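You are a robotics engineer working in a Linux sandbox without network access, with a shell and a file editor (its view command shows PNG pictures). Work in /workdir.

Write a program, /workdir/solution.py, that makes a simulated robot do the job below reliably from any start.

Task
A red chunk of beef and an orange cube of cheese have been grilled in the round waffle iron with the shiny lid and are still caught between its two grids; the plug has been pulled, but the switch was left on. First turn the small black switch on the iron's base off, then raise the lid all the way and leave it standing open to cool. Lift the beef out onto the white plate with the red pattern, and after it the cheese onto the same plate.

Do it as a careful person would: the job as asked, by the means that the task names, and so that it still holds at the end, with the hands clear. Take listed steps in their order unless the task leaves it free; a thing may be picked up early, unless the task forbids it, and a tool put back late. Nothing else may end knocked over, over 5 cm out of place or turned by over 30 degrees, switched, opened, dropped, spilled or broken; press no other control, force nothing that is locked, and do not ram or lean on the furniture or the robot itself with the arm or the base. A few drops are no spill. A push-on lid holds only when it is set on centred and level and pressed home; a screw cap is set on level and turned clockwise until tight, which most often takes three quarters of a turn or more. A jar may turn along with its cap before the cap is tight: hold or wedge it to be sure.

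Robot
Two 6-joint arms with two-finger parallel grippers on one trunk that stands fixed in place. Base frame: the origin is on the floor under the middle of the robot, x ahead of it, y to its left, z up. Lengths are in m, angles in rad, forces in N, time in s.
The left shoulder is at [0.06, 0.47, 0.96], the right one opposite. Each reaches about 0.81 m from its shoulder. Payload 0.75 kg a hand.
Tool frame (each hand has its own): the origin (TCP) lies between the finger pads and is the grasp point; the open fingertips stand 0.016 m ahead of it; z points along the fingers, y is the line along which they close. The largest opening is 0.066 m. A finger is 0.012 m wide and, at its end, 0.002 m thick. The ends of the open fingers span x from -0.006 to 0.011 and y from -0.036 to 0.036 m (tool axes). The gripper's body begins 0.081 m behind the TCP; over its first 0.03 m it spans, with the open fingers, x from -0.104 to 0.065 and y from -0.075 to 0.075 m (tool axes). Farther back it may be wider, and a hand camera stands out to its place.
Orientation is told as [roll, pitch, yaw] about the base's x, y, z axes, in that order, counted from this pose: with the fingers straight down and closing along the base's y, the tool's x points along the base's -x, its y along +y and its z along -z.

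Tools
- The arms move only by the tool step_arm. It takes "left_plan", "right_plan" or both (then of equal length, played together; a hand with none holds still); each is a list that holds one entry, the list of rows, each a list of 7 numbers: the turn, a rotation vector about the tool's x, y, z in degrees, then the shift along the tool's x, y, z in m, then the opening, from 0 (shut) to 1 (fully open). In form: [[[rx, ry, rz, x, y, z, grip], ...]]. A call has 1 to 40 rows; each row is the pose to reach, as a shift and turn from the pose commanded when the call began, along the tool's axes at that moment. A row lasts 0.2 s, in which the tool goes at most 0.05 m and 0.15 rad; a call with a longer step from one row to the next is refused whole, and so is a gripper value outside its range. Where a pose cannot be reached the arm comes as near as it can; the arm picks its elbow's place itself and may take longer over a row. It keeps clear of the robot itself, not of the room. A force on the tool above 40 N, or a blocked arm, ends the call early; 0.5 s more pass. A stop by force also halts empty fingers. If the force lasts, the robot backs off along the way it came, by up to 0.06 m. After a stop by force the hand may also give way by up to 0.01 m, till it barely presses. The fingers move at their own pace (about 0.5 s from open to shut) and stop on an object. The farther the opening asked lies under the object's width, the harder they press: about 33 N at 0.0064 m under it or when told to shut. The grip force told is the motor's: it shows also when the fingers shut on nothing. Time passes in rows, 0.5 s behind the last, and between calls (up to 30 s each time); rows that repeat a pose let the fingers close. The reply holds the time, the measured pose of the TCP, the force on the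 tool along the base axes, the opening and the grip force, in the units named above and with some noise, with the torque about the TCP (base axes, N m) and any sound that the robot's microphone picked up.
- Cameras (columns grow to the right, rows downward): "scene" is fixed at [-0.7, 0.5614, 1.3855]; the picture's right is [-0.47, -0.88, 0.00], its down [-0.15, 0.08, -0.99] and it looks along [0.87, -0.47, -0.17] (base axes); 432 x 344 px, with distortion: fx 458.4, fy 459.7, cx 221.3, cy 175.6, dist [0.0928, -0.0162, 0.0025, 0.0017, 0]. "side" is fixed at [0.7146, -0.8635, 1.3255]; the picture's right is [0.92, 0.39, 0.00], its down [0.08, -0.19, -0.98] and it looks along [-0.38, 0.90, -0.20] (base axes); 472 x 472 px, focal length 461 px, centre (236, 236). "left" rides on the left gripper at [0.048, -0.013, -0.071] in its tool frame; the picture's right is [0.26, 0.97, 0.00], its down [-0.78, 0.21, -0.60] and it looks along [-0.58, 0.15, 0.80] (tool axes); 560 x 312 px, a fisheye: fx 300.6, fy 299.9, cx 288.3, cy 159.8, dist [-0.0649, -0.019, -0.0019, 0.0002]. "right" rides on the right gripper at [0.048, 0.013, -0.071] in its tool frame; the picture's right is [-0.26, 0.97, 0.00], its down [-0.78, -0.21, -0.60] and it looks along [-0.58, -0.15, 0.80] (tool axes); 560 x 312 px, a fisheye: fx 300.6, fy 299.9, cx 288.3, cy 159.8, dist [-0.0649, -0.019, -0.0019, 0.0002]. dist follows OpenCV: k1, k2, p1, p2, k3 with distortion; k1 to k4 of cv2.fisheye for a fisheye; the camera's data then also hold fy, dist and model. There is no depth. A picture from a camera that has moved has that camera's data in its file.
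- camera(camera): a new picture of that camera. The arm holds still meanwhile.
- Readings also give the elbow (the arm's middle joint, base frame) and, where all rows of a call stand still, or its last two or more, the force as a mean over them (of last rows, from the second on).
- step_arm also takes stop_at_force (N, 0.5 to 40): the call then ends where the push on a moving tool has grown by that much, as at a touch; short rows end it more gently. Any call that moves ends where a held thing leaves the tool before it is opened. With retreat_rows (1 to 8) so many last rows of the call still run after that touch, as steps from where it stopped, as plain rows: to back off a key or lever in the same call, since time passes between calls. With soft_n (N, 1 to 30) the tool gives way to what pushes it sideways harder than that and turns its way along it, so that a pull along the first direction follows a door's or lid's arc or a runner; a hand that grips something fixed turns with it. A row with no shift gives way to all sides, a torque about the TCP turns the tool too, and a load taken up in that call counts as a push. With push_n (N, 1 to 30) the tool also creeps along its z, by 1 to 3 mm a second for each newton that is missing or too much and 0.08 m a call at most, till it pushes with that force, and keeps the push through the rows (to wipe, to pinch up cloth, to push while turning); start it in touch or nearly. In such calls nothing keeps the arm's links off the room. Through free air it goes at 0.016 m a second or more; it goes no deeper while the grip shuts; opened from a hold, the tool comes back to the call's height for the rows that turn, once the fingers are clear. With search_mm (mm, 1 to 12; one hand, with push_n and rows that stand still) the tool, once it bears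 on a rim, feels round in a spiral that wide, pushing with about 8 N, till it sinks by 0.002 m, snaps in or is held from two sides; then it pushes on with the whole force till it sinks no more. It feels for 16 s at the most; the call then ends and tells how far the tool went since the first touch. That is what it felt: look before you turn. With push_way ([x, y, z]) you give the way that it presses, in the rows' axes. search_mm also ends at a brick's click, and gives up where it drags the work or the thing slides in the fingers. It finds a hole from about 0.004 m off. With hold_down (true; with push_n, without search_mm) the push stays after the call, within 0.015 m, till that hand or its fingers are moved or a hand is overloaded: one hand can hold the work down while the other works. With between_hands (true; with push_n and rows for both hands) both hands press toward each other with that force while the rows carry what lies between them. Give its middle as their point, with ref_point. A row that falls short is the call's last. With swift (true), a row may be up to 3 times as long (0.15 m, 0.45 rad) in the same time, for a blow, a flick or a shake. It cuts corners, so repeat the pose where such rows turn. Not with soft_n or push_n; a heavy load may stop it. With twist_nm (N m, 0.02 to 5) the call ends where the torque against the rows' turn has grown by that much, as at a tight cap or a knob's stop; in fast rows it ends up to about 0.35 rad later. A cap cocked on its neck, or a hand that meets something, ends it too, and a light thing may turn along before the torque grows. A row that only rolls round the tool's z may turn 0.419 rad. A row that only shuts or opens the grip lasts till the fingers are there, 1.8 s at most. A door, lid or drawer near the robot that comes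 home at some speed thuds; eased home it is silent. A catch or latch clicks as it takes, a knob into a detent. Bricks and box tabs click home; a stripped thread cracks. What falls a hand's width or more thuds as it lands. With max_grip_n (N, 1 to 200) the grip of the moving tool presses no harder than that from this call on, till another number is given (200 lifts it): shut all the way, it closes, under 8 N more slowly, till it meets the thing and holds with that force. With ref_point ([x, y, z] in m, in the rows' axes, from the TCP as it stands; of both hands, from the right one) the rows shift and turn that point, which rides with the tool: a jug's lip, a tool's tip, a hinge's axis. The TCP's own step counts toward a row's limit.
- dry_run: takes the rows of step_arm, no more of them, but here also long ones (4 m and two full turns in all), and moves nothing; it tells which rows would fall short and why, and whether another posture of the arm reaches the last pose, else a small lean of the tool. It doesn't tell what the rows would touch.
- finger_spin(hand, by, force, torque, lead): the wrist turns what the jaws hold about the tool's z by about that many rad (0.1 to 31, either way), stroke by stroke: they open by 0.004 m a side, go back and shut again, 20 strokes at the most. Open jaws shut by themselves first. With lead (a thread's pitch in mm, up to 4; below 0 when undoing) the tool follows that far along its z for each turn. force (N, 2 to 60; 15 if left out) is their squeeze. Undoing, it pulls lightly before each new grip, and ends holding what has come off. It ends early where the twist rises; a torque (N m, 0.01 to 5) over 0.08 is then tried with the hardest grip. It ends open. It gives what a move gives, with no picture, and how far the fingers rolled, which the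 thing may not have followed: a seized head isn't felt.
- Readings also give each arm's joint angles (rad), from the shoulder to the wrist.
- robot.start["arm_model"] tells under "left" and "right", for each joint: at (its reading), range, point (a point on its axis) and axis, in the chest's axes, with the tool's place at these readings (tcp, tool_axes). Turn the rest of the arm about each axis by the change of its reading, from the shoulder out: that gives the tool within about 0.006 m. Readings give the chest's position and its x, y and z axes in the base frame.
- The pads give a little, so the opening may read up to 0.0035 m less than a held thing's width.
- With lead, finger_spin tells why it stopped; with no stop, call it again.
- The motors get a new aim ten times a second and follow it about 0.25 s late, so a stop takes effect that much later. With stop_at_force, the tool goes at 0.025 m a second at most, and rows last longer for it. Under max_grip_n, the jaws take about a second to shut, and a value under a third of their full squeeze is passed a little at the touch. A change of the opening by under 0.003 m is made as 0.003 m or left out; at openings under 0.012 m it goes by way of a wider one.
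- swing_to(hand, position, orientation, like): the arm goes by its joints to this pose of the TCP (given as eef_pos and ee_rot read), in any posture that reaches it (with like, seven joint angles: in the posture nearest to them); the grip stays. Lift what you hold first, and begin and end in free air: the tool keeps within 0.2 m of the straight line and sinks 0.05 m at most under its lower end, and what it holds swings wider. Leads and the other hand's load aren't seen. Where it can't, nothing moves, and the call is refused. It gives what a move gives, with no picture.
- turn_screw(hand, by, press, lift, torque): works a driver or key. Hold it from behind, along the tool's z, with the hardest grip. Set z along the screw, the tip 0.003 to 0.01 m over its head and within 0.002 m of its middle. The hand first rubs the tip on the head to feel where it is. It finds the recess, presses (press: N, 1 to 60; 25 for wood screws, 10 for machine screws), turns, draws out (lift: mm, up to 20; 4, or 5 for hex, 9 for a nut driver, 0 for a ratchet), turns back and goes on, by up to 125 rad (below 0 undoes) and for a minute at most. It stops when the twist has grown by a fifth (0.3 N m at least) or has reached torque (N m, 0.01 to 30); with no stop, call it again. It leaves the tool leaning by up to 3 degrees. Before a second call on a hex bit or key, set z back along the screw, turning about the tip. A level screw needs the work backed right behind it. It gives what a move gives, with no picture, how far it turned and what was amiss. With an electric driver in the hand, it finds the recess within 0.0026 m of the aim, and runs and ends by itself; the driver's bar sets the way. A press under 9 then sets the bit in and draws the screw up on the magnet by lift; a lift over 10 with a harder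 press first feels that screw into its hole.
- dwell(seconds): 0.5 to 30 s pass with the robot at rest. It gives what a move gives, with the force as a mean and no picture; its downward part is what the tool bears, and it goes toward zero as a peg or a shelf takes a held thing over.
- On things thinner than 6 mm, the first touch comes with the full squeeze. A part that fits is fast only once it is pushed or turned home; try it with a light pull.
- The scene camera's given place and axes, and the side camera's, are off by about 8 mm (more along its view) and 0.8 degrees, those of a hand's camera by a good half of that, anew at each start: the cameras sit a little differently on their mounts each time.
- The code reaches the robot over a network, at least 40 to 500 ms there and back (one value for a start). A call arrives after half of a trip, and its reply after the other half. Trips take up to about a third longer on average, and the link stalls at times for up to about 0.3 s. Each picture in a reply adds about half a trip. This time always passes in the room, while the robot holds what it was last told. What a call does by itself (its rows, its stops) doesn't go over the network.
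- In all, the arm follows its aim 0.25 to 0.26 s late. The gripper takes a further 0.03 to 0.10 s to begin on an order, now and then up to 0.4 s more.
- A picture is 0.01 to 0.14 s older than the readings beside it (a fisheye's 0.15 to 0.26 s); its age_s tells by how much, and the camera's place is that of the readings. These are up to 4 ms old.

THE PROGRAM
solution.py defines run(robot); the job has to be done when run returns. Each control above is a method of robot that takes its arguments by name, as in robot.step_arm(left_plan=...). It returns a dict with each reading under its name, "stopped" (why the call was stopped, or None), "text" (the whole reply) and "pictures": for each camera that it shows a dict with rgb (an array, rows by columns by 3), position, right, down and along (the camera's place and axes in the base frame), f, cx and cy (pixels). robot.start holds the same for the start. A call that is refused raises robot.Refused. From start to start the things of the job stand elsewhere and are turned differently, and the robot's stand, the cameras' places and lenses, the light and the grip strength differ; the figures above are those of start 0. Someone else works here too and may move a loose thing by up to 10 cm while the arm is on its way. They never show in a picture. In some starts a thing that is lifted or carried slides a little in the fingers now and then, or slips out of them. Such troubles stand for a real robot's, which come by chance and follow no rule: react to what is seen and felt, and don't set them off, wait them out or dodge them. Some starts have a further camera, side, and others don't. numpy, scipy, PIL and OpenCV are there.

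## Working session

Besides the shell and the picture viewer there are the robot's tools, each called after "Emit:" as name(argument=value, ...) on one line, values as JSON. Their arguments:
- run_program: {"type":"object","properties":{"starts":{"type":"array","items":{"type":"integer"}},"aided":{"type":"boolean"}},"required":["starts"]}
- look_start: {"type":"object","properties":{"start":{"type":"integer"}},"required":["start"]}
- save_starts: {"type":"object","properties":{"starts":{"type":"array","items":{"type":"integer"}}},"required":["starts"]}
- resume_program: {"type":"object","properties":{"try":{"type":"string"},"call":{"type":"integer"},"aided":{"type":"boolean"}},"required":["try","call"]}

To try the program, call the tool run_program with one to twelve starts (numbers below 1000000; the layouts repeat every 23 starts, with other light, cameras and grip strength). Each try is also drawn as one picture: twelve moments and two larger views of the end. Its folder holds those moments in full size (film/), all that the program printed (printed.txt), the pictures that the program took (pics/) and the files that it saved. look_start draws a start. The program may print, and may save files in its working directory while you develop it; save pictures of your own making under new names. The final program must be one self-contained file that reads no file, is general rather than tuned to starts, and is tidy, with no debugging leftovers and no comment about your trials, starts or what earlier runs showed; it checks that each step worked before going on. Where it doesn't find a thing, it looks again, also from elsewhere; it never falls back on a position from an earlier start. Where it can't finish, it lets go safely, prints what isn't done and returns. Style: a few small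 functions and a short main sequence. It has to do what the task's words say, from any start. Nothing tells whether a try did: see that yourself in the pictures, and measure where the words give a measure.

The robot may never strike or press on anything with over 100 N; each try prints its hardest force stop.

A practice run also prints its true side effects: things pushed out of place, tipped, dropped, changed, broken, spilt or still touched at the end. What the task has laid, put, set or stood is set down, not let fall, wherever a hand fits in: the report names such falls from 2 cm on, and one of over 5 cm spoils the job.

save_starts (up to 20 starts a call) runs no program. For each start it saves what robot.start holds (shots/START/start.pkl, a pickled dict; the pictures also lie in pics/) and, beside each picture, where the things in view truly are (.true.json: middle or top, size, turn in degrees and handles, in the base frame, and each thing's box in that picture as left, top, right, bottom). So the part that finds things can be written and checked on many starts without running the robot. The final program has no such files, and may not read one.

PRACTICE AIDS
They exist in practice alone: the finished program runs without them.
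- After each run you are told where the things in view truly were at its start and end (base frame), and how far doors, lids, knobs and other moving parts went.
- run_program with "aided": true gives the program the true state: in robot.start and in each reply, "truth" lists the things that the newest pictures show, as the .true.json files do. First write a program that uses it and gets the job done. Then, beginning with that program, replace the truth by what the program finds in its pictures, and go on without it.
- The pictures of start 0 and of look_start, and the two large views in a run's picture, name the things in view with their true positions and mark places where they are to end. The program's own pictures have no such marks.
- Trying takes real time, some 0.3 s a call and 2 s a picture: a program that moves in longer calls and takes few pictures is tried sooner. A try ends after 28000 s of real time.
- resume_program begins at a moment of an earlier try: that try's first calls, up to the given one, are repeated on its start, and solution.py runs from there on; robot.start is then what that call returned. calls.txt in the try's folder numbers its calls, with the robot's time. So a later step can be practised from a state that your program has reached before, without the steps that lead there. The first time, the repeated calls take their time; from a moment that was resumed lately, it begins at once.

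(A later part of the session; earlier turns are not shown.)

```bash
cd /workdir; grep -v '^   fit' runs/015_start127/debug.txt | cut -c1-200 | sed -n '60,260p'
```

```text
 look #46
 r  #47 [ 0.304 -0.458  1.158] err [-0.5  0.6 -0.3] q [  0 -98  80   0 109  -1] F [12  1  9] w 0.066
 l  #48 [0.359 0.093 1.179] err [ 0.9  1.1 -2.3] q [-49 -65  41  -7  88   9] F [-14  16 -15] w 0.066
 look #49
find_plate [] ->  | iron [ 0.5008  0.1896 -2.2843] lid 99.0 lever -25.6 plate [ 0.5483 -0.1642]
      truth switch -0.0 lid 100.0 plate [0.544, -0.169, 0.912] iron [0.507, 0.188, 0.936] chunk [0.503, 0.156, 0.965] cube [0.508, 0.22, 0.964] lid [0.88, 0.18, 1.056] lid [0.88, 0.015, 1.036]
 l  #50 [0.406 0.251 1.133] err [-1.  -1.4 -0.5] q [-30 -72  57  -7  95   9] F [ 2 -2  6] w 0.066
 look #51
   spot beef cost 5.9 (array([0.5016, 0.1598, 0.9657]), -180, array([0.035, 0.045, 0.03 ]))
is_served ['beef'] -> False | iron [ 0.5019  0.1926 -3.1428] lid 99.0 lever -25.2 plate [ 0.5481 -0.1647]
      truth switch -0.0 lid 100.0 plate [0.544, -0.169, 0.912] iron [0.507, 0.188, 0.936] chunk [0.503, 0.156, 0.965] cube [0.508, 0.22, 0.964] lid [0.88, 0.18, 1.056] lid [0.88, 0.015, 1.036]
 l  #52 [0.503 0.23  1.076] err [1.8 1.3 4.4] q [-12 -60  65 -50  77  89] F [-19   4  -6] w 0.066
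 l  #53 [0.501 0.215 1.017] err [-0.8  1.1 -2.2] q [-14 -57  72 -52  70  95] F [3 1 6] w 0.066
 look #54
   offset beef cost 6.5 [-0.6 -0.5] [-0.7 -0.1 -0.4]
 grip [0.051] {} -> 0.051 0.0
 l  #56 [0.499 0.189 0.993] err [-2.   1.7 -2.9] q [-17 -55  73 -53  65  96] F [2 0 5] w 0.051
 l  #57 [0.503 0.186 0.997] err [ 1.7 -0.9  0.5] q [-17 -55  72 -54  64  96] F [-18   7  -2] w 0.051
 l  #58 [0.502 0.186 0.997] err [ 1.5 -1.1  0.9] q [-17 -55  72 -54  65  96] F [-19   4  -3] w 0.051
 l  #59 [0.502 0.164 0.976] err [ 1.   0.1 -0.8] q [-20 -52  72 -54  61  96] F [3 0 6] w 0.051
 grip [0] {'force': 5} -> 0.032 6.5
pick_up ['beef'] ->  | iron [ 0.5019  0.1926 -3.1428] lid 99.0 lever -25.2 plate [ 0.5481 -0.1647]
      truth switch -0.0 lid 100.0 plate [0.544, -0.169, 0.912] iron [0.507, 0.188, 0.936] chunk [0.505, 0.156, 0.965] cube [0.508, 0.22, 0.964] lid [0.88, 0.18, 1.056] lid [0.88, 0.015, 1.036]
 l  #61 [0.503 0.191 1.037] err [0.7 0.8 0.6] q [-17 -57  67 -51  69  91] F [ -2  -1 -10] w 0.032
 l  #62 [ 0.486 -0.131  0.995] err [-2.5  0.3 -5.6] q [-56 -29  32   5  26  -3] F [-18  26  -2] w 0.032
 look #63
   slide -2.0
  !! stopped in row 4 (left hand): the force on the tool passed its limit at 40 N (the readings are from after the stop); the commanded pose is now the measured one []
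 l  #65 [ 0.503 -0.149  0.956] err [0.2 0.4 2.2] q [-56 -19  21   4  27  -2] F [-15  24  -4] w 0.032
 l  #65 [ 0.503 -0.149  0.956] err [0.2 0.4 2.2] q [-56 -19  21   4  27  -2] F [-15  24  -4] w 0.032
 l  #66 [ 0.502 -0.151  0.962] err [-0.1 -1.4  8.2] q [-56 -19  20   3  27  -2] F [-18  27  -4] w 0.032
 l  #67 [ 0.503 -0.148  0.951] err [ 1.   0.8 -2.3] q [-56 -19  21   4  26  -2] F [ 13 -18   3] w 0.032
 lT #68 [ 0.508 -0.154  0.957] err [ 0.8  0.6 16.1] q [-56 -16  14   4  29  -3] F [-21  30  -3] w 0.032
set_down ['beef'] ->  | iron [ 0.5018  0.1925 -3.1806] lid 98.9 lever -25.2 plate [ 0.5476 -0.1638]
      truth switch -0.0 lid 100.0 plate [0.544, -0.169, 0.912] iron [0.507, 0.188, 0.936] chunk [0.504, -0.162, 0.95] cube [0.508, 0.22, 0.964] lid [0.88, 0.18, 1.056] lid [0.88, 0.015, 1.036] lid [0.
 grip [0.043] {} -> 0.043 0.0
  !! stopped in row 3 (left hand): the force on the tool passed its limit at 40 N (the readings are from after the stop); the commanded pose is now the measured one []
  !! stopped in row 3 (left hand): the force on the tool passed its limit at 40 N (the readings are from after the stop); the commanded pose is now the measured one []
  !! stopped in row 3 (left hand): the force on the tool passed its limit at 40 N (the readings are from after the stop); the commanded pose is now the measured one []
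  !! stopped in row 3 (left hand): the force on the tool passed its limit at 40 N (the readings are from after the stop); the commanded pose is now the measured one []
  !! stopped in row 3 (left hand): the force on the tool passed its limit at 40 N (the readings are from after the stop); the commanded pose is now the measured one []
 l  #74 [ 0.497 -0.14   0.978] err [ 33.7 -43.9 -60.2] q [-56 -25  28   6  24  -4] F [-20  31  -4] w 0.043
 l  #74 [ 0.497 -0.14   0.978] err [ 33.7 -43.9 -60.2] q [-56 -25  28   6  24  -4] F [-20  31  -4] w 0.043
 l  #74 [ 0.497 -0.14   0.978] err [ 33.7 -43.9 -60.2] q [-56 -25  28   6  24  -4] F [-20  31  -4] w 0.043
 l  #74 [ 0.497 -0.14   0.978] err [ 33.7 -43.9 -60.2] q [-56 -25  28   6  24  -4] F [-20  31  -4] w 0.043
 l  #74 [ 0.497 -0.14   0.978] err [ 33.7 -43.9 -60.2] q [-56 -25  28   6  24  -4] F [-20  31  -4] w 0.043
Trying again: stopped in row 3 (left hand): the force on the tool passed its limit at 40 N (the readings are from after the stop); the commanded pose is now the measured one
 l  #75 [0.341 0.085 1.214] err [-0.   2.8  7. ] q [-52 -63  31  -7  95   8] F [ -3   2 -13] w 0.043
 look #76
   spot beef cost 6.8 (array([ 0.5338, -0.1559,  0.9206]), 66, array([0.035, 0.045, 0.03 ]))
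is_served ['beef'] -> True | iron [ 0.5018  0.1925 -3.1621] lid 98.9 lever -25.2 plate [ 0.5476 -0.1638]
      truth switch -0.0 lid 100.0 plate [0.544, -0.169, 0.912] iron [0.507, 0.188, 0.936] chunk [0.529, -0.161, 0.92] cube [0.508, 0.22, 0.964] lid [0.88, 0.18, 1.056] lid [0.88, 0.015, 1.036] lid [0.
 l  #77 [0.409 0.253 1.132] err [ 1.5 -1.6 -1.1] q [-29 -72  57  -7  95   9] F [ 2 -1  7] w 0.043
 look #78
   spot cheese cost 2.0 (array([0.5042, 0.2255, 0.9645]), 175, array([0.03 , 0.036, 0.028]))
is_served ['cheese'] -> False | iron [ 0.5025  0.1941 -3.3469] lid 98.9 lever -25.1 plate [ 0.5475 -0.1637]
      truth switch -0.0 lid 100.0 plate [0.544, -0.169, 0.912] iron [0.507, 0.188, 0.936] chunk [0.529, -0.161, 0.92] cube [0.508, 0.22, 0.964] lid [0.88, 0.18, 1.056] lid [0.88, 0.015, 1.036] lid [0.
 l  #79 [0.452 0.231 1.081] err [-1.7  1.2 -1. ] q [-40 -77  80  22  60 -39] F [-2  1  4] w 0.043
 l  #80 [0.466 0.229 1.027] err [1.4 0.7 0.7] q [-39 -74  87  25  48 -43] F [ 1 -3  8] w 0.043
 look #81
   offset cheese cost 1.2 [ 3.5 -0.5] [-0.7  3.3 -1. ]
 grip [0.052] {} -> 0.052 0.0
 l  #83 [0.483 0.229 0.995] err [-1.  -0.9 -1.2] q [-37 -70  88  25  44 -43] F [ 1 -2  6] w 0.052
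 l  #84 [0.504 0.226 0.977] err [ 2.7 -2.8  5. ] q [-36 -66  86  26  40 -43] F [-14   9  -1] w 0.052
 l  #85 [0.503 0.23  0.972] err [1.3 1.1 0.2] q [-36 -66  87  27  40 -44] F [ 3 -1  5] w 0.052
 grip [0] {'force': 5} -> 0.0355 5.0
pick_up ['cheese'] ->  | iron [ 0.5025  0.1941 -3.3469] lid 98.9 lever -25.1 plate [ 0.5475 -0.1637]
      truth switch -0.0 lid 100.0 plate [0.544, -0.169, 0.912] iron [0.507, 0.188, 0.936] chunk [0.529, -0.161, 0.92] cube [0.509, 0.223, 0.964] lid [0.88, 0.18, 1.056] lid [0.88, 0.015, 1.036] lid [0
 l  #87 [0.481 0.235 1.032] err [-0.7  2.3 -6.6] q [-37 -72  83  23  51 -40] F [ -1   0 -11] w 0.0355
 l  #88 [ 0.404 -0.041  0.999] err [-2.   0.5  5.4] q [-60 -47  52  14  50 -21] F [-12  21  -4] w 0.0355
 look #89
   slide -2.0
 l  #90 [ 0.417 -0.051  0.933] err [-0.9  1.3 -5.5] q [-59 -41  53  14  45 -21] F [-12  20  -1] w 0.0355
 l  #91 [ 0.418 -0.052  0.934] err [ 1.  -0.  -3.9] q [-59 -41  52  14  44 -21] F [ 3 -6 -5] w 0.0355
 l  #92 [ 0.418 -0.052  0.935] err [ 1.   0.1 -3.4] q [-59 -41  52  14  44 -21] F [ 4 -5 -7] w 0.0355
 lT #93 [ 0.421 -0.054  0.921] err [ 0.1  0.9 -1.3] q [-59 -39  53  14  42 -22] F [0 1 6] w 0.0355
set_down ['cheese'] ->  | iron [ 0.5025  0.1941 -3.3469] lid 98.9 lever -25.1 plate [ 0.5475 -0.1637]
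      truth switch -0.0 lid 100.0 plate [0.544, -0.169, 0.912] iron [0.507, 0.188, 0.936] chunk [0.529, -0.161, 0.92] cube [0.421, -0.063, 0.915] lid [0.88, 0.18, 1.056] lid [0.88, 0.015, 1.036] lid [
 grip [0.0465] {} -> 0.0465 0.1
 l  #95 [ 0.386 -0.023  1.038] err [ 1.4 -0.3  7.1] q [-61 -53  54  13  54 -20] F [  0   3 -10] w 0.0465
 grip [0.066] {} -> 0.0655 0.1
carry_once ['cheese'] ->  | iron [ 0.5025  0.1941 -3.3469] lid 98.9 lever -25.1 plate [ 0.5475 -0.1637]
      truth switch -0.0 lid 100.0 plate [0.544, -0.169, 0.912] iron [0.507, 0.188, 0.936] chunk [0.529, -0.161, 0.92] cube [0.422, -0.063, 0.914] lid [0.88, 0.18, 1.056] lid [0.88, 0.015, 1.036] lid [
 l  #97 [0.332 0.081 1.114] err [ 1.   0.  -0.4] q [-53 -66  53  -7  84   9] F [-14  16 -14] w 0.0655
 look #98
   spot cheese cost 3.9 (array([ 0.4227, -0.053 ,  0.9145]), 137, array([0.03 , 0.036, 0.028]))
is_served ['cheese'] -> False | iron [ 0.5025  0.1941 -3.3469] lid 98.9 lever -25.1 plate [ 0.5475 -0.1637]
      truth switch -0.0 lid 100.0 plate [0.544, -0.169, 0.912] iron [0.507, 0.188, 0.936] chunk [0.529, -0.161, 0.92] cube [0.422, -0.063, 0.914] lid [0.88, 0.18, 1.056] lid [0.88, 0.015, 1.036] lid [
 l  #99 [0.29  0.474 1.155] err [-1.9  0.5 -2.8] q [  1 -98  81  -1 109   1] F [13 -1  9] w 0.0655
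 r  #100 [ 0.394 -0.112  1.146] err [ 4.2 -0.8 -1.3] q [ 45 -56  32   4 102  -7] F [-16 -17 -15] w 0.066
 look #101
 r  #102 [ 0.421 -0.04   1.106] err [ 0.3 -1.9 -2.2] q [ 43 -54  42  21  77 -39] F [-17 -16 -10] w 0.066
 look #103
 r  #104 [0.251 0.045 1.127] err [-1.   1.  -0.6] q [ 77 -60  47 -23  73  38] F [ -4 -20 -12] w 0.066
 look #105
 r  #106 [0.371 0.012 1.095] err [ 1.2 -0.3  1.3] q [ 56 -58  50   5  64 -11] F [-12 -17  -9] w 0.066
 look #107
 r  #108 [ 0.351 -0.141  1.098] err [-0.1 -0.6  0.6] q [ 47 -67  58   2  92 -10] F [-13 -12 -10] w 0.066
 look #109
   spot cheese cost 3.5 (array([ 0.4157, -0.0706,  0.9142]), -43, array([0.03 , 0.036, 0.028]))
 r  #110 [ 0.381 -0.108  1.032] err [-0.3  0.2 -0.2] q [ 50 -75  86  -6  45   0] F [0 2 7] w 0.066
 r  #111 [ 0.389 -0.098  0.976] err [0.2 1.6 0.3] q [ 50 -69  91  -6  35  -1] F [1 1 6] w 0.066
 look #112
   offset cheese cost 1.7 [1.9 2.2] [-0.3  1.7  2.3]
 grip [0.046] {} -> 0.0455 0.1
 r  #114 [ 0.401 -0.085  0.949] err [-0.7 -1.6  0.1] q [ 50 -64  89  -7  32   1] F [-10 -12   0] w 0.0455
 r  #115 [ 0.414 -0.07   0.926] err [0.1 0.5 0.7] q [ 50 -59  86  -6  30   0] F [-11 -12   0] w 0.0455
 grip [0] {'force': 5} -> 0.0295 6.0
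pick_up ['cheese'] ->  | iron [ 0.5028  0.1945 -3.612 ] lid 99.5 lever -25.1 plate [ 0.5457 -0.1639]
      truth switch -0.0 lid 100.0 plate [0.544, -0.169, 0.912] iron [0.507, 0.188, 0.936] chunk [0.529, -0.161, 0.92] cube [0.422, -0.062, 0.914] lid [0.88, 0.18, 1.056] lid [0.88, 0.015, 1.036] lid [
 r  #117 [ 0.401 -0.083  0.99 ] err [ 0.   0.5 -4.4] q [ 50 -67  84  -5  39  -1] F [ 2  2 -9] w 0.0295
 r  #118 [ 0.551 -0.152  1.001] err [-1.8 -1.2 -0.5] q [ 34 -54  63  -5  48  -2] F [-16 -11  -6] w 0.0295
 look #119
   slide -2.0
 r  #120 [ 0.577 -0.148  0.95 ] err [ 2.9 -1.2  2. ] q [ 33 -47  61  -5  42  -4] F [-17 -10  -2] w 0.0295
 r  #121 [ 0.577 -0.147  0.949] err [ 2.1 -0.3  1. ] q [ 33 -47  61  -4  42  -5] F [12  8  1] w 0.0295
 r  #122 [ 0.575 -0.147  0.946] err [ 0.1 -0.4 -1.9] q [ 33 -47  62  -4  42  -5] F [22 14 -2] w 0.0295
 rT #123 [ 0.577 -0.144  0.935] err [-1.1  0.5  1.9] q [ 33 -46  62  -5  40  -4] F [-6 -3  7] w 0.0295
set_down ['cheese'] ->  | iron [ 0.5012  0.194  -4.0336] lid 99.6 lever -24.8 plate [ 0.5446 -0.1658]
      truth switch -0.0 lid 100.0 plate [0.548, -0.169, 0.912] iron [0.507, 0.188, 0.936] chunk [0.532, -0.162, 0.92] cube [0.589, -0.147, 0.925] lid [0.88, 0.18, 1.056] lid [0.88, 0.015, 1.036] lid [
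 grip [0.0405] {} -> 0.0405 0.0
 r  #125 [ 0.535 -0.169  1.045] err [-0.9  1.1  1.3] q [ 33 -60  63  -5  53  -4] F [ 0  1 -8] w 0.0405
 grip [0.066] {} -> 0.066 0.0
carry_once ['cheese'] ->  | iron [ 0.5012  0.194  -4.0336] lid 99.6 lever -24.8 plate [ 0.5446 -0.1658]
      truth switch -0.0 lid 100.0 plate [0.548, -0.169, 0.912] iron [0.507, 0.188, 0.936] chunk [0.532, -0.162, 0.92] cube [0.589, -0.147, 0.925] lid [0.88, 0.18, 1.056] lid [0.88, 0.015, 1.036] lid [
 r  #127 [ 0.478 -0.209  1.127] err [0.3 0.8 0.4] q [ 30 -51  27   2 107  -8] F [-24 -12 -16] w 0.066
 look #128
   spot cheese cost 7.1 (array([ 0.5891, -0.142 ,  0.9203]), 28, array([0.03 , 0.036, 0.028]))
is_served ['cheese'] -> True | iron [ 0.5017  0.1946 -3.992 ] lid 99.6 lever -24.9 plate [ 0.5451 -0.1651]
      truth switch -0.0 lid 100.0 plate [0.548, -0.169, 0.912] iron [0.507, 0.188, 0.936] chunk [0.532, -0.162, 0.92] cube [0.589, -0.147, 0.925] lid [0.88, 0.18, 1.056] lid [0.88, 0.015, 1.036] lid [
 r  #129 [ 0.441 -0.222  1.103] err [ 0.1 -1.4  0.2] q [ 31 -64  51   3  95 -10] F [17  9 10] w 0.066
 look #130
   spot beef cost 16.2 (array([ 0.5319, -0.1567,  0.9205]), 68, array([0.035, 0.045, 0.03 ]))
is_served ['beef'] -> True | iron [ 0.5018  0.1949 -3.9822] lid 99.6 lever -24.9 plate [ 0.5457 -0.1646]
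      truth switch -0.0 lid 100.0 plate [0.548, -0.169, 0.912] iron [0.507, 0.188, 0.936] chunk [0.532, -0.162, 0.92] cube [0.589, -0.147, 0.925] lid [0.88, 0.18, 1.056] lid [0.88, 0.015, 1.036] lid [
 r  #131 [ 0.297 -0.458  1.158] err [-1.8  3.1 -1. ] q [  0 -99  80   0 108   0] F [13  1  8] w 0.066
```

View /workdir/runs/015_start127/film.png

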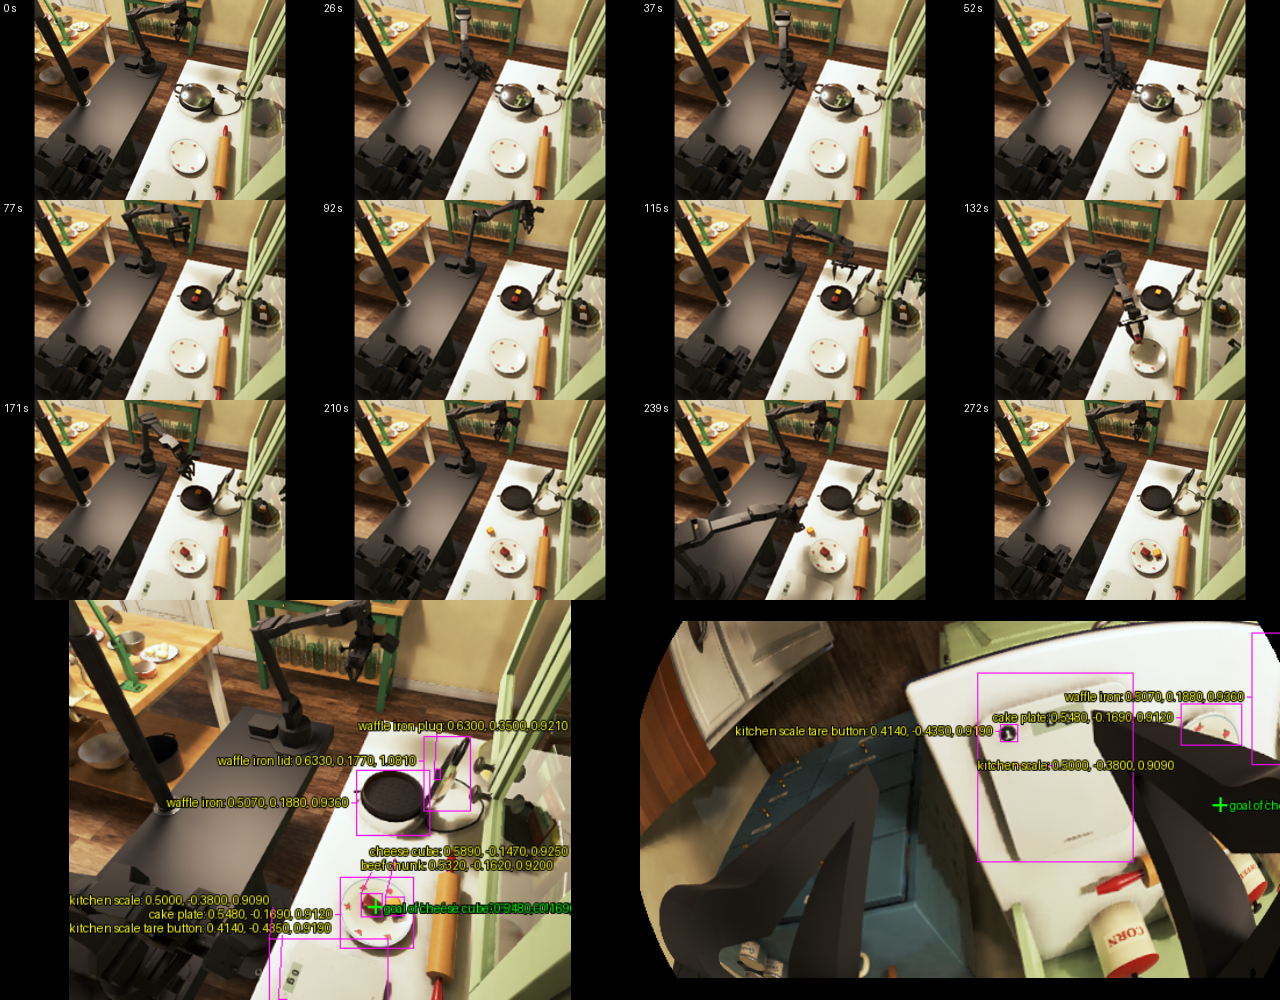

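```bash
cd /workdir; for d in runs/01[1-5]_*; do s=${d##*start}; awk -v s="$d" -v l=$((s%23)) '/^ [lr]T #/{last=$0} /^set_down/{print s, "L" l, $2, last}' $d/debug.txt; done | sed 's/runs\///; s/ F \[.*//' | cut -c1-150; cat dev/mock.py | head -80
```

```text
011_start23 L0 ['beef',  lT #56 [ 0.528 -0.012  0.93 ] err [ 0.7 -0.9  0. ] q [-46 -32  37  -2  50  -1]
011_start23 L0 ['cheese',  lT #78 [0.497 0.021 0.931] err [-0.3  0.  -0. ] q [-45 -43  58  -2  41  -1]
011_start25 L2 ['beef',  rT #69 [ 0.428 -0.511  0.924] err [-0.   0.4  0.4] q [ -6 -87 123   1  19   2]
011_start25 L2 ['cheese',  rT #90 [ 0.387 -0.507  0.926] err [ 1.  -0.3  0.5] q [ -7 -95 131   2  20   1]
011_start35 L12 ['beef',  lT #57 [0.47  0.138 0.972] err [ 0.4  0.8 -0.7] q [-40 -64  84   6  34  -7]
011_start35 L12 ['beef',  lT #158 [ 0.426 -0.027  0.921] err [ 0.2 -0.2 -0.5] q [-57 -38  48   8  55 -16]
011_start35 L12 ['beef',  rT #186 [ 0.576 -0.154  0.944] err [2.1 1.3 0.7] q [ 32 -50  66  -2  39  -3]
011_start35 L12 ['cheese',  lT #206 [ 0.522 -0.128  0.951] err [-1.8 -0.6 -2. ] q [-53 -21  23   0  27   3]
011_start36 L13 ['beef',  rT #76 [ 0.559 -0.673  0.932] err [-0.5  0.1  0.2] q [-21 -60  86  -3  30   0]
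011_start36 L13 ['cheese',  rT #95 [ 0.521 -0.657  0.936] err [ 0.6 -0.3  0.1] q [-21 -67  96  -2  27  -1]
011_start37 L14 ['beef',  lT #56 [0.483 0.061 0.977] err [-0.1 -0.  -0.4] q [-46 -54  66   2  43  -8]
011_start37 L14 ['beef',  rT #83 [ 0.558 -0.218  0.93 ] err [0.1 0.5 1.4] q [ 27 -57  81  -2  33   2]
011_start37 L14 ['cheese',  lT #105 [0.475 0.055 0.974] err [-1.3  0.5 -1.4] q [-46 -53  66   3  44  -9]
011_start37 L14 ['cheese',  rT #125 [ 0.522 -0.236  0.934] err [ 0.8 -0.6 -0.1] q [ 27 -64  91  -2  31   2]
011_start42 L19 ['beef',  rT #58 [ 0.439 -0.197  0.936] err [ 0.1 -1.3 -1.4] q [ 36 -73 105   1  19   1]
011_start42 L19 ['cheese',  lT #82 [ 0.405 -0.16   0.939] err [2.5 0.8 1.7] q [-61 -28  34   0  34  -1]
012_start41 L18 ['beef']  rT #57 [ 0.383 -0.374  0.927] err [ 0.1  0.4 -0.4] q [ 16 -93 129  -3  19   0]
012_start41 L18 ['cheese']  rT #76 [ 0.345 -0.388  0.928] err [ 1.2 -2.1 -0.3] q [  16 -102  136   -5   21    1]
012_start54 L8 ['beef']  lT #58 [ 0.393 -0.185  0.933] err [-0.7  0.1  0.5] q [-63 -25  32   3  29  -6]
012_start54 L8 ['cheese']  lT #77 [ 0.44  -0.153  0.929] err [ 1.3 -0.3  0.7] q [-58 -24  28  -5  37   4]
012_start56 L10 ['beef']  lT #59 [ 0.508 -0.106  0.929] err [ 0.5  0.4 -0.2] q [-52 -24  28   2  35  -5]
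012_start56 L10 ['cheese']  lT #78 [ 0.538 -0.063  0.93 ] err [-0.7 -0.5  0.2] q [-47 -28  37  -6  31   4]
012_start58 L12 ['beef']  lT #73 [ 0.418 -0.056  0.925] err [-0.3  2.1  0.2] q [-59 -39  53  14  43 -22]
012_start58 L12 ['beef']  rT #101 [ 0.566 -0.156  0.93 ] err [1.  0.2 1.5] q [ 33 -49  69  -5  36  -4]
012_start58 L12 ['cheese']  lT #123 [ 0.516 -0.128  0.954] err [ 0.4 -0.7  0.1] q [-53 -23  28   0  24   3]
012_start60 L14 ['beef']  lT #88 [0.479 0.054 0.979] err [ 1.1 -0.6 -1. ] q [-46 -53  65   4  43 -10]
012_start60 L14 ['beef']  rT #111 [ 0.56  -0.217  0.93 ] err [-0.1  0.4  1.3] q [ 27 -56  80  -3  34   3]
012_start60 L14 ['cheese']  lT #138 [0.477 0.055 0.973] err [-0.9  0.3 -4.2] q [-46 -53  65   3  44 -10]
012_start60 L14 ['cheese']  rT #161 [ 0.522 -0.238  0.935] err [ 0.2 -0.8  1.2] q [ 27 -64  92  -3  29   3]
012_start65 L19 ['beef']  lT #72 [ 0.405 -0.191  0.933] err [-0.5  1.  -0.6] q [-64 -21  24   4  33  -6]
012_start65 L19 ['cheese']  lT #94 [ 0.45  -0.153  0.934] err [2.5 0.3 1.5] q [-58 -26  35  -6  25   5]
012_start68 L22 ['beef']  lT #55 [ 0.444 -0.154  0.928] err [ 0.1 -0.1 -1.5] q [-59 -22  25   0  38  -2]
012_start68 L22 ['cheese']  lT #75 [ 0.484 -0.117  0.927] err [-0.1 -0.1 -1.5] q [-53 -25  32  -7  34   7]
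013_start27 L4 ['beef']  lT #64 [ 0.581 -0.058  0.925] err [-0.3 -0.4 -1.2] q [-46 -23  29   0  28  -5]
013_start27 L4 ['cheese']  lT #86 [ 0.605 -0.015  0.925] err [ 0.8 -0.5 -1. ] q [-41 -24  28  -7  35   4]
013_start70 L1 ['beef']  lT #51 [ 0.518 -0.1    0.931] err [-0.4 -2.2  1.1] q [-52 -23  26   4  38  -5]
013_start70 L1 ['cheese']  lT #73 [ 0.527 -0.045  0.933] err [ 0.7  1.4 -0.1] q [-48 -28  32   0  47   0]
013_start74 L5 ['beef']  lT #53 [ 0.538 -0.08   0.933] err [ 2.1  0.6 -1.3] q [-49 -24  29   3  35   2]
013_start74 L5 ['cheese']  lT #77 [ 0.509 -0.048  0.927] err [-0.7  2.3 -2.6] q [-49 -27  29   2  53   2]
013_start75 L6 ['beef']  lT #52 [ 0.5   -0.08   0.931] err [ 0.5 -1.5  1.2] q [-52 -25  26  -1  48  -1]
013_start75 L6 ['cheese']  lT #77 [ 0.479 -0.054  0.934] err [ 0.5 -2.1  5.4] q [-52 -33  38  -1  49  -1]
013_start78 L9 ['beef']  lT #59 [ 0.394 -0.183  0.932] err [ 0.7 -1.5  2.1] q [-63 -23  25  -2  38  -5]
013_start78 L9 ['cheese']  lT #80 [ 0.375 -0.147  0.93 ] err [ 0.4 -1.4  0.6] q [-63 -30  35  -2  45  -5]
013_start81 L12 ['beef']  lT #62 [ 0.42  -0.06   0.928] err [ 0.8 -1.6  4.8] q [-59 -39  52  14  42 -22]
013_start81 L12 ['beef']  rT #91 [ 0.565 -0.154  0.931] err [1.2 0.7 2.2] q [ 33 -49  68  -4  37  -3]
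013_start81 L12 ['cheese']  lT #116 [ 0.516 -0.125  0.935] err [-2.1  0.5 -0.8] q [-53 -23  32   0  20   3]
013_start85 L16 ['beef']  lT #57 [ 0.352 -0.2    0.932] err [ 1.7 -0.1  1. ] q [-67 -24  28   5  34  -7]
013_start85 L16 ['cheese']  lT #76 [ 0.379 -0.148  0.944] err [-0.2 -0.6  1.1] q [-62 -29  31   0  45   0]
013_start86 L17 ['beef']  lT #51 [ 0.449 -0.129  0.929] err [-0.5 -2.2  0.4] q [-57 -26  30   4  42  -4]
013_start86 L17 ['cheese']  lT #72 [ 0.444 -0.082  0.933] err [ 1.7  0.2 -0.3] q [-55 -32  38   2  50  -1]
014_start27 L4 ['beef']  lT #59 [ 0.581 -0.056  0.931] err [2.5 1.3 0.3] q [-45 -23  29   1  29  -5]
014_start27 L4 ['cheese']  lT #97 [ 0.579 -0.02   0.933] err [-1.3  0.7 -2.5] q [-43 -29  37  -3  31   1]
014_start95 L3 ['cheese']  lT #103 [ 0.399 -0.081  0.929] err [-0.2 -1.3 -0. ] q [-58 -36  42  -2  53  -3]
014_start99 L7 ['beef']  lT #63 [ 0.448 -0.093  0.927] err [ 0.4  0.3 -1. ] q [-55 -28  31   1  53  -4]
014_start99 L7 ['cheese']  lT #105 [ 0.435 -0.061  0.934] err [ 1.  -0.8  2.8] q [-55 -39  49   0  45  -3]
015_start105 L13 ['beef']  rT #63 [ 0.558 -0.672  0.928] err [-0.4 -0.4  0.1] q [-22 -60  86  -2  29  -1]
015_start105 L13 ['cheese']  rT #84 [ 0.521 -0.655  0.931] err [ 0.9  1.3 -1.1] q [-22 -67  96  -1  27  -2]
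015_start115 L0 ['beef']  lT #58 [ 0.533 -0.006  0.93 ] err [ 0.7 -0.9  2.3] q [-46 -32  38  -2  49  -2]
015_start115 L0 ['cheese']  lT #81 [0.509 0.023 0.928] err [1.3 2.8 0.3] q [-45 -42  55  -2  42  -1]
015_start117 L2 ['beef']  rT #61 [ 0.431 -0.504  0.928] err [ 1.3 -0.9  0.4] q [ -6 -87 123   1  19   2]
015_start117 L2 ['cheese']  rT #81 [ 0.387 -0.501  0.929] err [-0.9 -1.4 -0. ] q [ -6 -96 131   2  21   1]
015_start127 L12 ['beef']  lT #68 [ 0.508 -0.154  0.957] err [ 0.8  0.6 16.1] q [-56 -16  14   4  29  -3]
015_start127 L12 ['cheese']  lT #93 [ 0.421 -0.054  0.921] err [ 0.1  0.9 -1.3] q [-59 -39  53  14  42 -22]
015_start127 L12 ['cheese']  rT #123 [ 0.577 -0.144  0.935] err [-1.1  0.5  1.9] q [ 33 -46  62  -5  40  -4]
015_start129 L14 ['beef']  lT #57 [0.483 0.06  0.973] err [ 0.2 -0.  -1. ] q [-46 -53  66   2  43  -8]
015_start129 L14 ['beef']  rT #88 [ 0.562 -0.216  0.93 ] err [-0.   1.4  0.3] q [ 27 -56  80  -2  34   3]
015_start129 L14 ['cheese']  lT #110 [0.479 0.057 0.973] err [ 0.2  1.1 -2.4] q [-46 -53  66   3  43 -10]
015_start129 L14 ['cheese']  rT #134 [ 0.522 -0.233  0.93 ] err [-0.8  1.8  0.3] q [ 27 -63  91  -2  31   2]
015_start133 L18 ['beef']  rT #58 [ 0.381 -0.375  0.929] err [-1.  -0.3  0.2] q [ 16 -94 129  -3  20  -1]
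015_start133 L18 ['cheese']  rT #82 [ 0.34  -0.388  0.932] err [-1.5 -0.8  1.1] q [  16 -104  136   -4   23    1]
"""kinematic mock: python mock.py starts... [dx dy plate shift via env]"""
import sys,os; sys.path.insert(0,'.')
import sol
from sol import *
import common
np.set_printoptions(linewidth=200,suppress=True)
BALL=ball(.035)[::2]; HP=np.vstack([np.linspace(a,b,5)*[1,sg,1] for a,b in zip(HANDLE,HANDLE[1:]) for sg in (1,-1)])
VERB=int(os.environ.get('V',0))
class Mock:
    class Refused(Exception): pass
    def __init__(s,n,shift=(0,0),ishift=(0,0,0)):
        s.start=common.start(n); i,p=common.layout(n)
        s.iron=np.r_[i,0]+ishift; s.cx=i[0]; s.plate=p+shift; s.lid=5.4; s.lever=25
        I=Pose(np.r_[s.iron[:2],.9],turn(Z*s.iron[2]))
        s.food={'beef':Piece(Pose(I.to_base(np.array([-.001,-.033,.065])),I.axes),np.array(FOOD_SIZES['beef'])),'cheese':Piece(Pose(I.to_base(np.array([-.002,.032,.064])),I.axes),np.array(FOOD_SIZES['cheese']))}
        s.k={d:Arm(s,d,Scene(.9)) for d in ('left','right')}; s.q={d:s.k[d].joints for d in s.k}; s.w={d:.066 for d in s.k}; s.held={}; s.calls=0; s.rows=0; s.clear={}; s.phase=''; s.notes=[]; s.onlid=False
    def truth(s):
        sc=Scene(.9); sc.assume('iron',s.iron,0); sc.assume('plate',[*s.plate,0],0); return sc
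    def points(s,d,q):
        k=s.k[d]; T=k.forward(q)
        fing=T.to_base(np.vstack(both_fingers(FINGER_EDGES,s.w[d])))
        body=T.to_base(HAND_BODY)
        up=turn(Z*q[0])@turn(Y*q[1]); el=k.shoulder+k.lengths[0]*up[:,0]; wr=T.backed(.2).place
        links=(np.r_[np.linspace(el,wr,6),np.linspace(wr,T.backed(.13).place,3)][:,None]+BALL).reshape(-1,3)
        out={'fing':fing,'body':body,'link':links}
        if d in s.held: n,rel=s.held[d]; out['food']=T.to_base(rel.to_base(box(s.food[n].size)))
        return out
    def check(s,d,q):
        I=Pose(np.r_[s.iron[:2],.9],turn(Z*s.iron[2]))
        o='left' if d=='right' else 'right'; O=np.vstack(list(s.points(o,s.q[o]).values()))[::5]
        for part,P in s.points(d,q).items():
            L=I.to_local(P); r=np.hypot(L[:,0],L[:,1]); pl=np.hypot(*(P[:,:2]-s.plate).T)
            c={'counter':np.maximum(P[:,2]-.9,s.cx-.18-P[:,0]),'cabinet':np.maximum(1.33-P[:,2],s.cx+.19-P[:,0]),'back':np.maximum(P[:,2]-1.1,s.cx+.2-P[:,0]),
               'iron':np.maximum(np.maximum(r-.097,L[:,2]-.072),np.minimum(.081-r,L[:,2]-.05)),'plate':np.maximum(pl-.09,L[:,2]-np.interp(pl,[.05,.09],[.005,.022]))}
            H=hinged(L,-s.lid); c['lid']=np.maximum(np.hypot(H[:,0],H[:,1])-.094,np.maximum(.0715-H[:,2],H[:,2]-.103))
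            hp=HP
            if not(s.phase=='raise_lid' and part=='fing'): c['handle']=np.linalg.norm(H[:,None]-hp,axis=2).min(1)-.0064
            held=[h[0] for h in s.held.values()]
            for n,pc in s.food.items():
                if n not in held and not(part=='fing' and s.w[d]<.05 and np.linalg.norm(s.k[d].forward(q).place-pc.pose.place)<.02): c[n]=(np.abs(pc.pose.to_local(P))-pc.size/2).max(1)
            c['other']=np.linalg.norm(P[::5,None]-O,axis=2).min(1)
            for ob,v in c.items():
                key=(s.phase,part,ob); s.clear[key]=min(s.clear.get(key,9),v.min())
    def step_arm(s,left_plan=None,right_plan=None,max_grip_n=None):
        d='left' if left_plan else 'right'; rows=(left_plan or right_plan)[0]; k=s.k[d]; o=k.forward(s.q[d]); s.calls+=1; s.rows+=len(rows); last=o
        for r in rows:
            T=Pose(o.to_base(np.array(r[3:6])),o.axes@turn(np.array(r[:3])))
            if np.linalg.norm(T.place-last.place)>.05 or np.linalg.norm(turn_between(T,last))>8.59: s.notes.append('LONG ROW '+s.phase)
            q=k.inverse(T)
            if (q<k.low-3).any() or (q>k.high+3).any(): s.notes.append('LIMIT %s %s'%(s.phase,np.flatnonzero((q<k.low-3)|(q>k.high+3))))
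            if s.onlid: v=Pose(np.r_[s.iron[:2],.9],turn(Z*s.iron[2])).to_local(T.to_base(PINCH*[1,0,0]))-HINGE; s.lid=np.degrees(np.arctan2(v[2],-v[0]))-1.4
            s.q[d]=q; s.check(d,q); last=T; s.ext=np.minimum(getattr(s,'ext',np.full(4,999.)),[q[2],-q[2],-abs(q[3]),q[4]])
        w=rows[-1][6]*.066
        if w==0 and d not in s.held:
            if s.phase=='raise_lid': w=.012; s.onlid=True
            for n,pc in s.food.items():
                if np.linalg.norm(pc.pose.place-T.place)<.015: s.held[d]=(n,Pose(T.to_local(pc.pose.place),T.axes.T@pc.pose.axes)); s.g='h%d e%d'%(heading_of(T.axes[:,2]),s.q[d][2])
            if s.phase=='press_switch': s.lever=-25
        if d in s.held:
            n,rel=s.held[d]; s.food[n]=Piece(Pose(T.to_base(rel.place),T.axes@rel.axes),s.food[n].size)
            if w>0:
                del s.held[d]; P=s.food[n].pose; s.notes.append('%s%s %s e%d dip%d t%.0f %s'%(d[0],n[0],s.g,s.q[d][2],np.degrees(np.arcsin(-T.axes[2,2])),np.degrees(np.arccos(min(1,P.axes[2,2]))),','.join('%d'%x for x in (P.place-[*s.plate,.9])*1000)))
                s.food[n]=Piece(Pose(P.place,turn(Z*heading_of(P.axes[:,0]))),s.food[n].size)
            else: w=np.ptp(rel.to_base(box(s.food[n].size))[:,1])
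        if w>.02: s.onlid=False
        s.w[d]=w
        if VERB: print(s.phase,d[0],len(rows),T.place.round(3),s.q[d].round().astype(int),round(w,3))
        return {d+'_eef_pos':T.place,d+'_ee_rot':Rotation.from_matrix(T.axes@np.diag([-1,1,-1])).as_euler('xyz'),d+'_width':w,'stopped':None,'text':''}
    def camera(s,camera):
        s.calls+=1; return s.start
M=None
Arm.trail=lambda s,j,w: np.zeros(6); Arm.error=lambda s,j,sc: np.zeros(6); Arm.learn_lag=lambda s,t: None
def fit(scene,view,thing,result=None):
    if thing=='fingers': return True
    t=M.truth(); t.slots=dict(t.slots); t.assume('lid',[M.lid],0)
    for n in ('mount',): t.assume((view.arm.side,n),np.zeros(6),0)
    n=len(outline(t,view,thing)[1])
    if VERB: print('    view',thing,n)
    if view.holding and n<40: M.notes.append('n=%d'%n)
    if n<30: return False
```

```bash
cd /workdir; for d in runs/01[2-5]_*; do s=${d##*start}; awk -v s="$d" -v l=$((s%23)) '/!! stopped/{n++; next} /^ [lr][ T] #/{ if(n){print s, "L" l, "stops", n, "after", prev, "|", $0; n=0}; match($0,/q \[[^]]*\]/); prev=substr($0,RSTART,RLENGTH)}' $d/debug.txt; done | sed 's/runs\///; s/err \[[^]]*\]//; s/ w .*//' | cut -c1-190; sed -n 80,140p dev/mock.py; cat dev/all.sh
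```

```text
012_start27 L4 stops 1 after q [-44 -77 123  94  36 -38] |  lT #18 [0.43  0.276 0.944]  q [-44 -77 123  95  36 -39] F [ 0 -1  1]
012_start27 L4 stops 1 after q [-44 -76 122  94  36 -38] |  lT #31 [0.432 0.276 0.942]  q [-44 -76 123  95  36 -40] F [-4  1  3]
012_start27 L4 stops 1 after q [-44 -76 122  94  36 -38] |  lT #43 [0.431 0.276 0.941]  q [-44 -76 122  95  36 -39] F [-3  0  3]
012_start27 L4 stops 1 after q [-44 -76 122  93  35 -38] |  lT #54 [0.433 0.276 0.943]  q [-44 -76 122  95  36 -39] F [-3  0  3]
012_start58 L12 stops 2 after q [-53 -23  28   0  24   3] |  l  #127 [ 0.473 -0.069  1.042]  q [-53 -47  55   0  19   2] F [ 16 -23   3]
012_start65 L19 stops 1 after q [-64 -23  26   4  32  -7] |  l  #70 [ 0.401 -0.186  0.964]  q [-64 -25  28   3  32  -6] F [ 4 -9 -7]
012_start65 L19 stops 1 after q [-64 -21  24   4  33  -6] |  l  #75 [ 0.373 -0.133  1.016]  q [-64 -44  50   5  30  -8] F [ 12 -24   0]
013_start27 L4 stops 1 after q [-44 -80 121  79  35 -22] |  lT #21 [0.42  0.28  0.938]  q [-45 -78 124  91  36 -36] F [-4  3  1]
013_start78 L9 stops 1 after q [-63 -23  25  -2  38  -5] |  l  #62 [ 0.363 -0.126  1.033]  q [-63 -45  48  -3  37  -5] F [ 12 -24   2]
013_start81 L12 stops 1 after q [-53 -25  32   0  21   2] |  l  #114 [ 0.512 -0.122  0.964]  q [-53 -27  34  -1  19   3] F [ 17 -23  -2]
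013_start81 L12 stops 1 after q [-53 -23  32   0  20   3] |  l  #119 [ 0.469 -0.066  1.006]  q [-53 -46  60  -2  16   4] F [ 16 -22   0]
015_start127 L12 stops 1 after q [-56 -29  32   5  26  -3] |  l  #65 [ 0.503 -0.149  0.956]  q [-56 -19  21   4  27  -2] F [-15  24  -4]
015_start127 L12 stops 5 after q [-56 -16  14   4  29  -3] |  l  #74 [ 0.497 -0.14   0.978]  q [-56 -25  28   6  24  -4] F [-20  31  -4]
    if n<30: return False
    scene.assume(thing,t[thing],.001); scene.assume('lid',[M.lid],1); scene.assume('lever',[M.lever],1); return True
def spot_food(scene,view,food,near):
    if view is None: return False
    pc=M.food[food]; u=view.project(view.camera(scene).to_local(pc.pose.to_base(box(pc.size))))
    if np.linalg.norm((pc.pose.place-near)[:2])>.14 or (u<0).any() or (u>[560,312]).any(): return False
    scene.pieces[food]=pc; scene.last_seen[food]=pc.pose.place; return True
sol.fit_fingers=lambda sc,vs:(M.notes.append('views %d'%len(vs)) if len(vs)<5 else 0) or True; sol.fit=fit; sol.locate=lambda sc,v,t: v is not None and fit(sc,v,t); sol.offset_seen=lambda *a:np.zeros(3); sol.scan=lambda *a:None; sol.spot_food=spot_food; sol.slide_in_fingers=lambda *a:0
def wrap(n):
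    f=getattr(sol,n)
    def g(*a,**k):
        old=M.phase; M.phase=n
        try: return f(*a,**k)
        finally: M.phase=old
    setattr(sol,n,g)
for n in "find_iron switch_is_off press_switch lid_is_open raise_lid find_plate pick_up set_down let_go is_served".split(): wrap(n)
def trial(n,shift=(0,0),ishift=(0,0,0)):
    global M
    M=Mock(n,shift,ishift); import time; t=time.time(); sol.run(M)
    lim=lambda k: .0 if k[1] in('fing','food') and k[0] in('pick_up','set_down','let_go','press_switch') and k[2] in('iron','plate','beef','cheese','counter') else .0 if k==('raise_lid','fing','lid') else .008
    print('==',n,np.round(shift,2),'calls',M.calls,'rows',M.rows,'ext',np.abs(M.ext).round().astype(int),'|',' | '.join(dict.fromkeys(M.notes)))
    bad={'/'.join(k):round(v*1000) for k,v in M.clear.items() if v<lim(k)}
    if bad: print('     tight',bad)
if __name__=='__main__':
    for n in sys.argv[1:]: trial(int(n))
#!/bin/bash
export OMP_NUM_THREADS=1 OPENBLAS_NUM_THREADS=1
timeout 500 python -u mock.py 0 1 2 3 4 5 6 7 8 9 10 11 > a.txt 2>&1 &
timeout 500 python -u mock.py 12 13 14 15 16 17 18 19 20 21 22 > b.txt 2>&1; wait; cat a.txt b.txt | cut -c1-${1:-330}
```

```bash
cd /workdir; for s in 92 112 95 99 27; do echo "== $s"; grep -v '^   fit' runs/014_start$s/debug.txt | grep -A9 'FAULT drop' | cut -c1-230; done
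```

```text
== 92
Trying FAULT drop beef
 l  #56 [0.581 0.252 1.034] err [ 1.1 -2.5 -6.8] q [-28 -57  61  19  57 -39] F [  0   0 -10] w 0.0434
 l  #57 [0.554 0.106 1.01 ] err [-0.3  1.8 -2.3] q [-38 -47  48   7  57 -17] F [-18  14  -6] w 0.0434
 grip [0.06] {} -> 0.0605 0.1
 grip [0] {'force': 5} -> 0.0 0.7
 l  #60 [0.54  0.108 1.083] err [ 1.  -3.5  1.8] q [-39 -50  39   6  67 -15] F [-1  0 -8] w 0.0
 grip [0.05] {} -> 0.0496 0.0
 l  #62 [0.498 0.128 1.192] err [ 1.2 -1.9 -0.6] q [-41 -51  19   7  89 -13] F [-18  16 -18] w 0.0496
 grip [0.066] {} -> 0.0656 0.0
Trying again: slipped
== 112
Trying FAULT drop beef
 l  #50 [0.38  0.149 1.038] err [ 1.2  0.8 -0.6] q [-57 -74  84  34  63 -68] F [  1   0 -10] w 0.0442
 l  #51 [0.375 0.014 1.022] err [-0.7 -2.2 -0.2] q [-61 -58  63  20  58 -40] F [-10  17  -5] w 0.0442
  !! None ['heard: thud']
 grip [0.06] {} -> 0.06 0.1
  !! None ['heard: thud']
 grip [0] {'force': 5} -> 0.0 4.7
 l  #54 [0.357 0.022 1.093] err [-0.4  0.2  0. ] q [-62 -61  54  19  70 -37] F [ 0  0 -9] w 0.0
 grip [0.05] {} -> 0.0501 0.1
 l  #56 [0.317 0.044 1.204] err [-1.5 -0.2 -1. ] q [-66 -62  33  19  91 -32] F [ -8  23 -18] w 0.0501
== 95
Trying FAULT drop beef
 l  #53 [0.383 0.155 1.033] err [-0.5  2.4 -4. ] q [-57 -73  84  31  64 -71] F [  2   0 -10] w 0.0433
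 l  #54 [0.4   0.003 1.012] err [0.9 1.  0.5] q [-58 -53  56  11  59 -28] F [-11  17  -5] w 0.0433
 grip [0.06] {} -> 0.0603 0.0
 grip [0] {'force': 5} -> 0.0 3.9
 l  #57 [0.386 0.008 1.084] err [-0.5 -2.2  0.5] q [-59 -55  46  10  71 -26] F [ 0  1 -8] w 0.0
 grip [0.05] {} -> 0.0502 0.1
 l  #59 [0.35  0.03  1.195] err [-0.9 -2.5 -2.2] q [-61 -55  22  10  94 -23] F [-12  22 -20] w 0.0502
 grip [0.066] {} -> 0.0659 0.0
Trying again: slipped
== 99
Trying FAULT drop cheese
 l  #78 [0.49  0.269 1.039] err [ 0.5 -0.5 -0.9] q [-31 -76  87  21  50 -40] F [ 1  0 -9] w 0.0353
 l  #79 [0.466 0.046 1.013] err [ 0.2  1.3 -1.8] q [-48 -54  60   6  52 -14] F [-12  14  -6] w 0.0353
 grip [0.06] {} -> 0.0602 0.0
 grip [0] {'force': 5} -> 0.0 2.1
 l  #82 [0.451 0.054 1.082] err [-1.1 -1.8 -0.6] q [-49 -58  52   6  63 -13] F [ 1  1 -8] w 0.0
 grip [0.05] {} -> 0.0498 0.0
 l  #84 [0.414 0.083 1.195] err [-0.8 -1.   2.4] q [-50 -62  36   7  83 -12] F [ -5   8 -12] w 0.0498
 grip [0.066] {} -> 0.0658 0.0
Trying again: slipped
== 27
Trying FAULT drop cheese
 l  #74 [0.545 0.352 1.036] err [ 0.2 -0.3  3.3] q [  3 -53  57 -48  86  95] F [ 0 -1 -8] w 0.0294
 l  #75 [0.585 0.219 0.993] err [-1.7  0.6  1.9] q [-17 -45  47 -28  68  54] F [-19   7  -4] w 0.0294
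 grip [0.06] {} -> 0.0604 0.0
 grip [0] {'force': 5} -> 0.0 0.4
 l  #78 [0.58  0.234 1.064] err [-0.6 -0.3  3.2] q [-16 -47  37 -27  79  50] F [-5  1 -8] w 0.0
 grip [0.05] {} -> 0.0496 0.1
 l  #80 [0.555 0.276 1.171] err [-0.5  0.7  0.4] q [-12 -43   7 -29 104  43] F [13 -3  5] w 0.0496
 grip [0.066] {} -> 0.0655 0.0
Trying again: slipped
```

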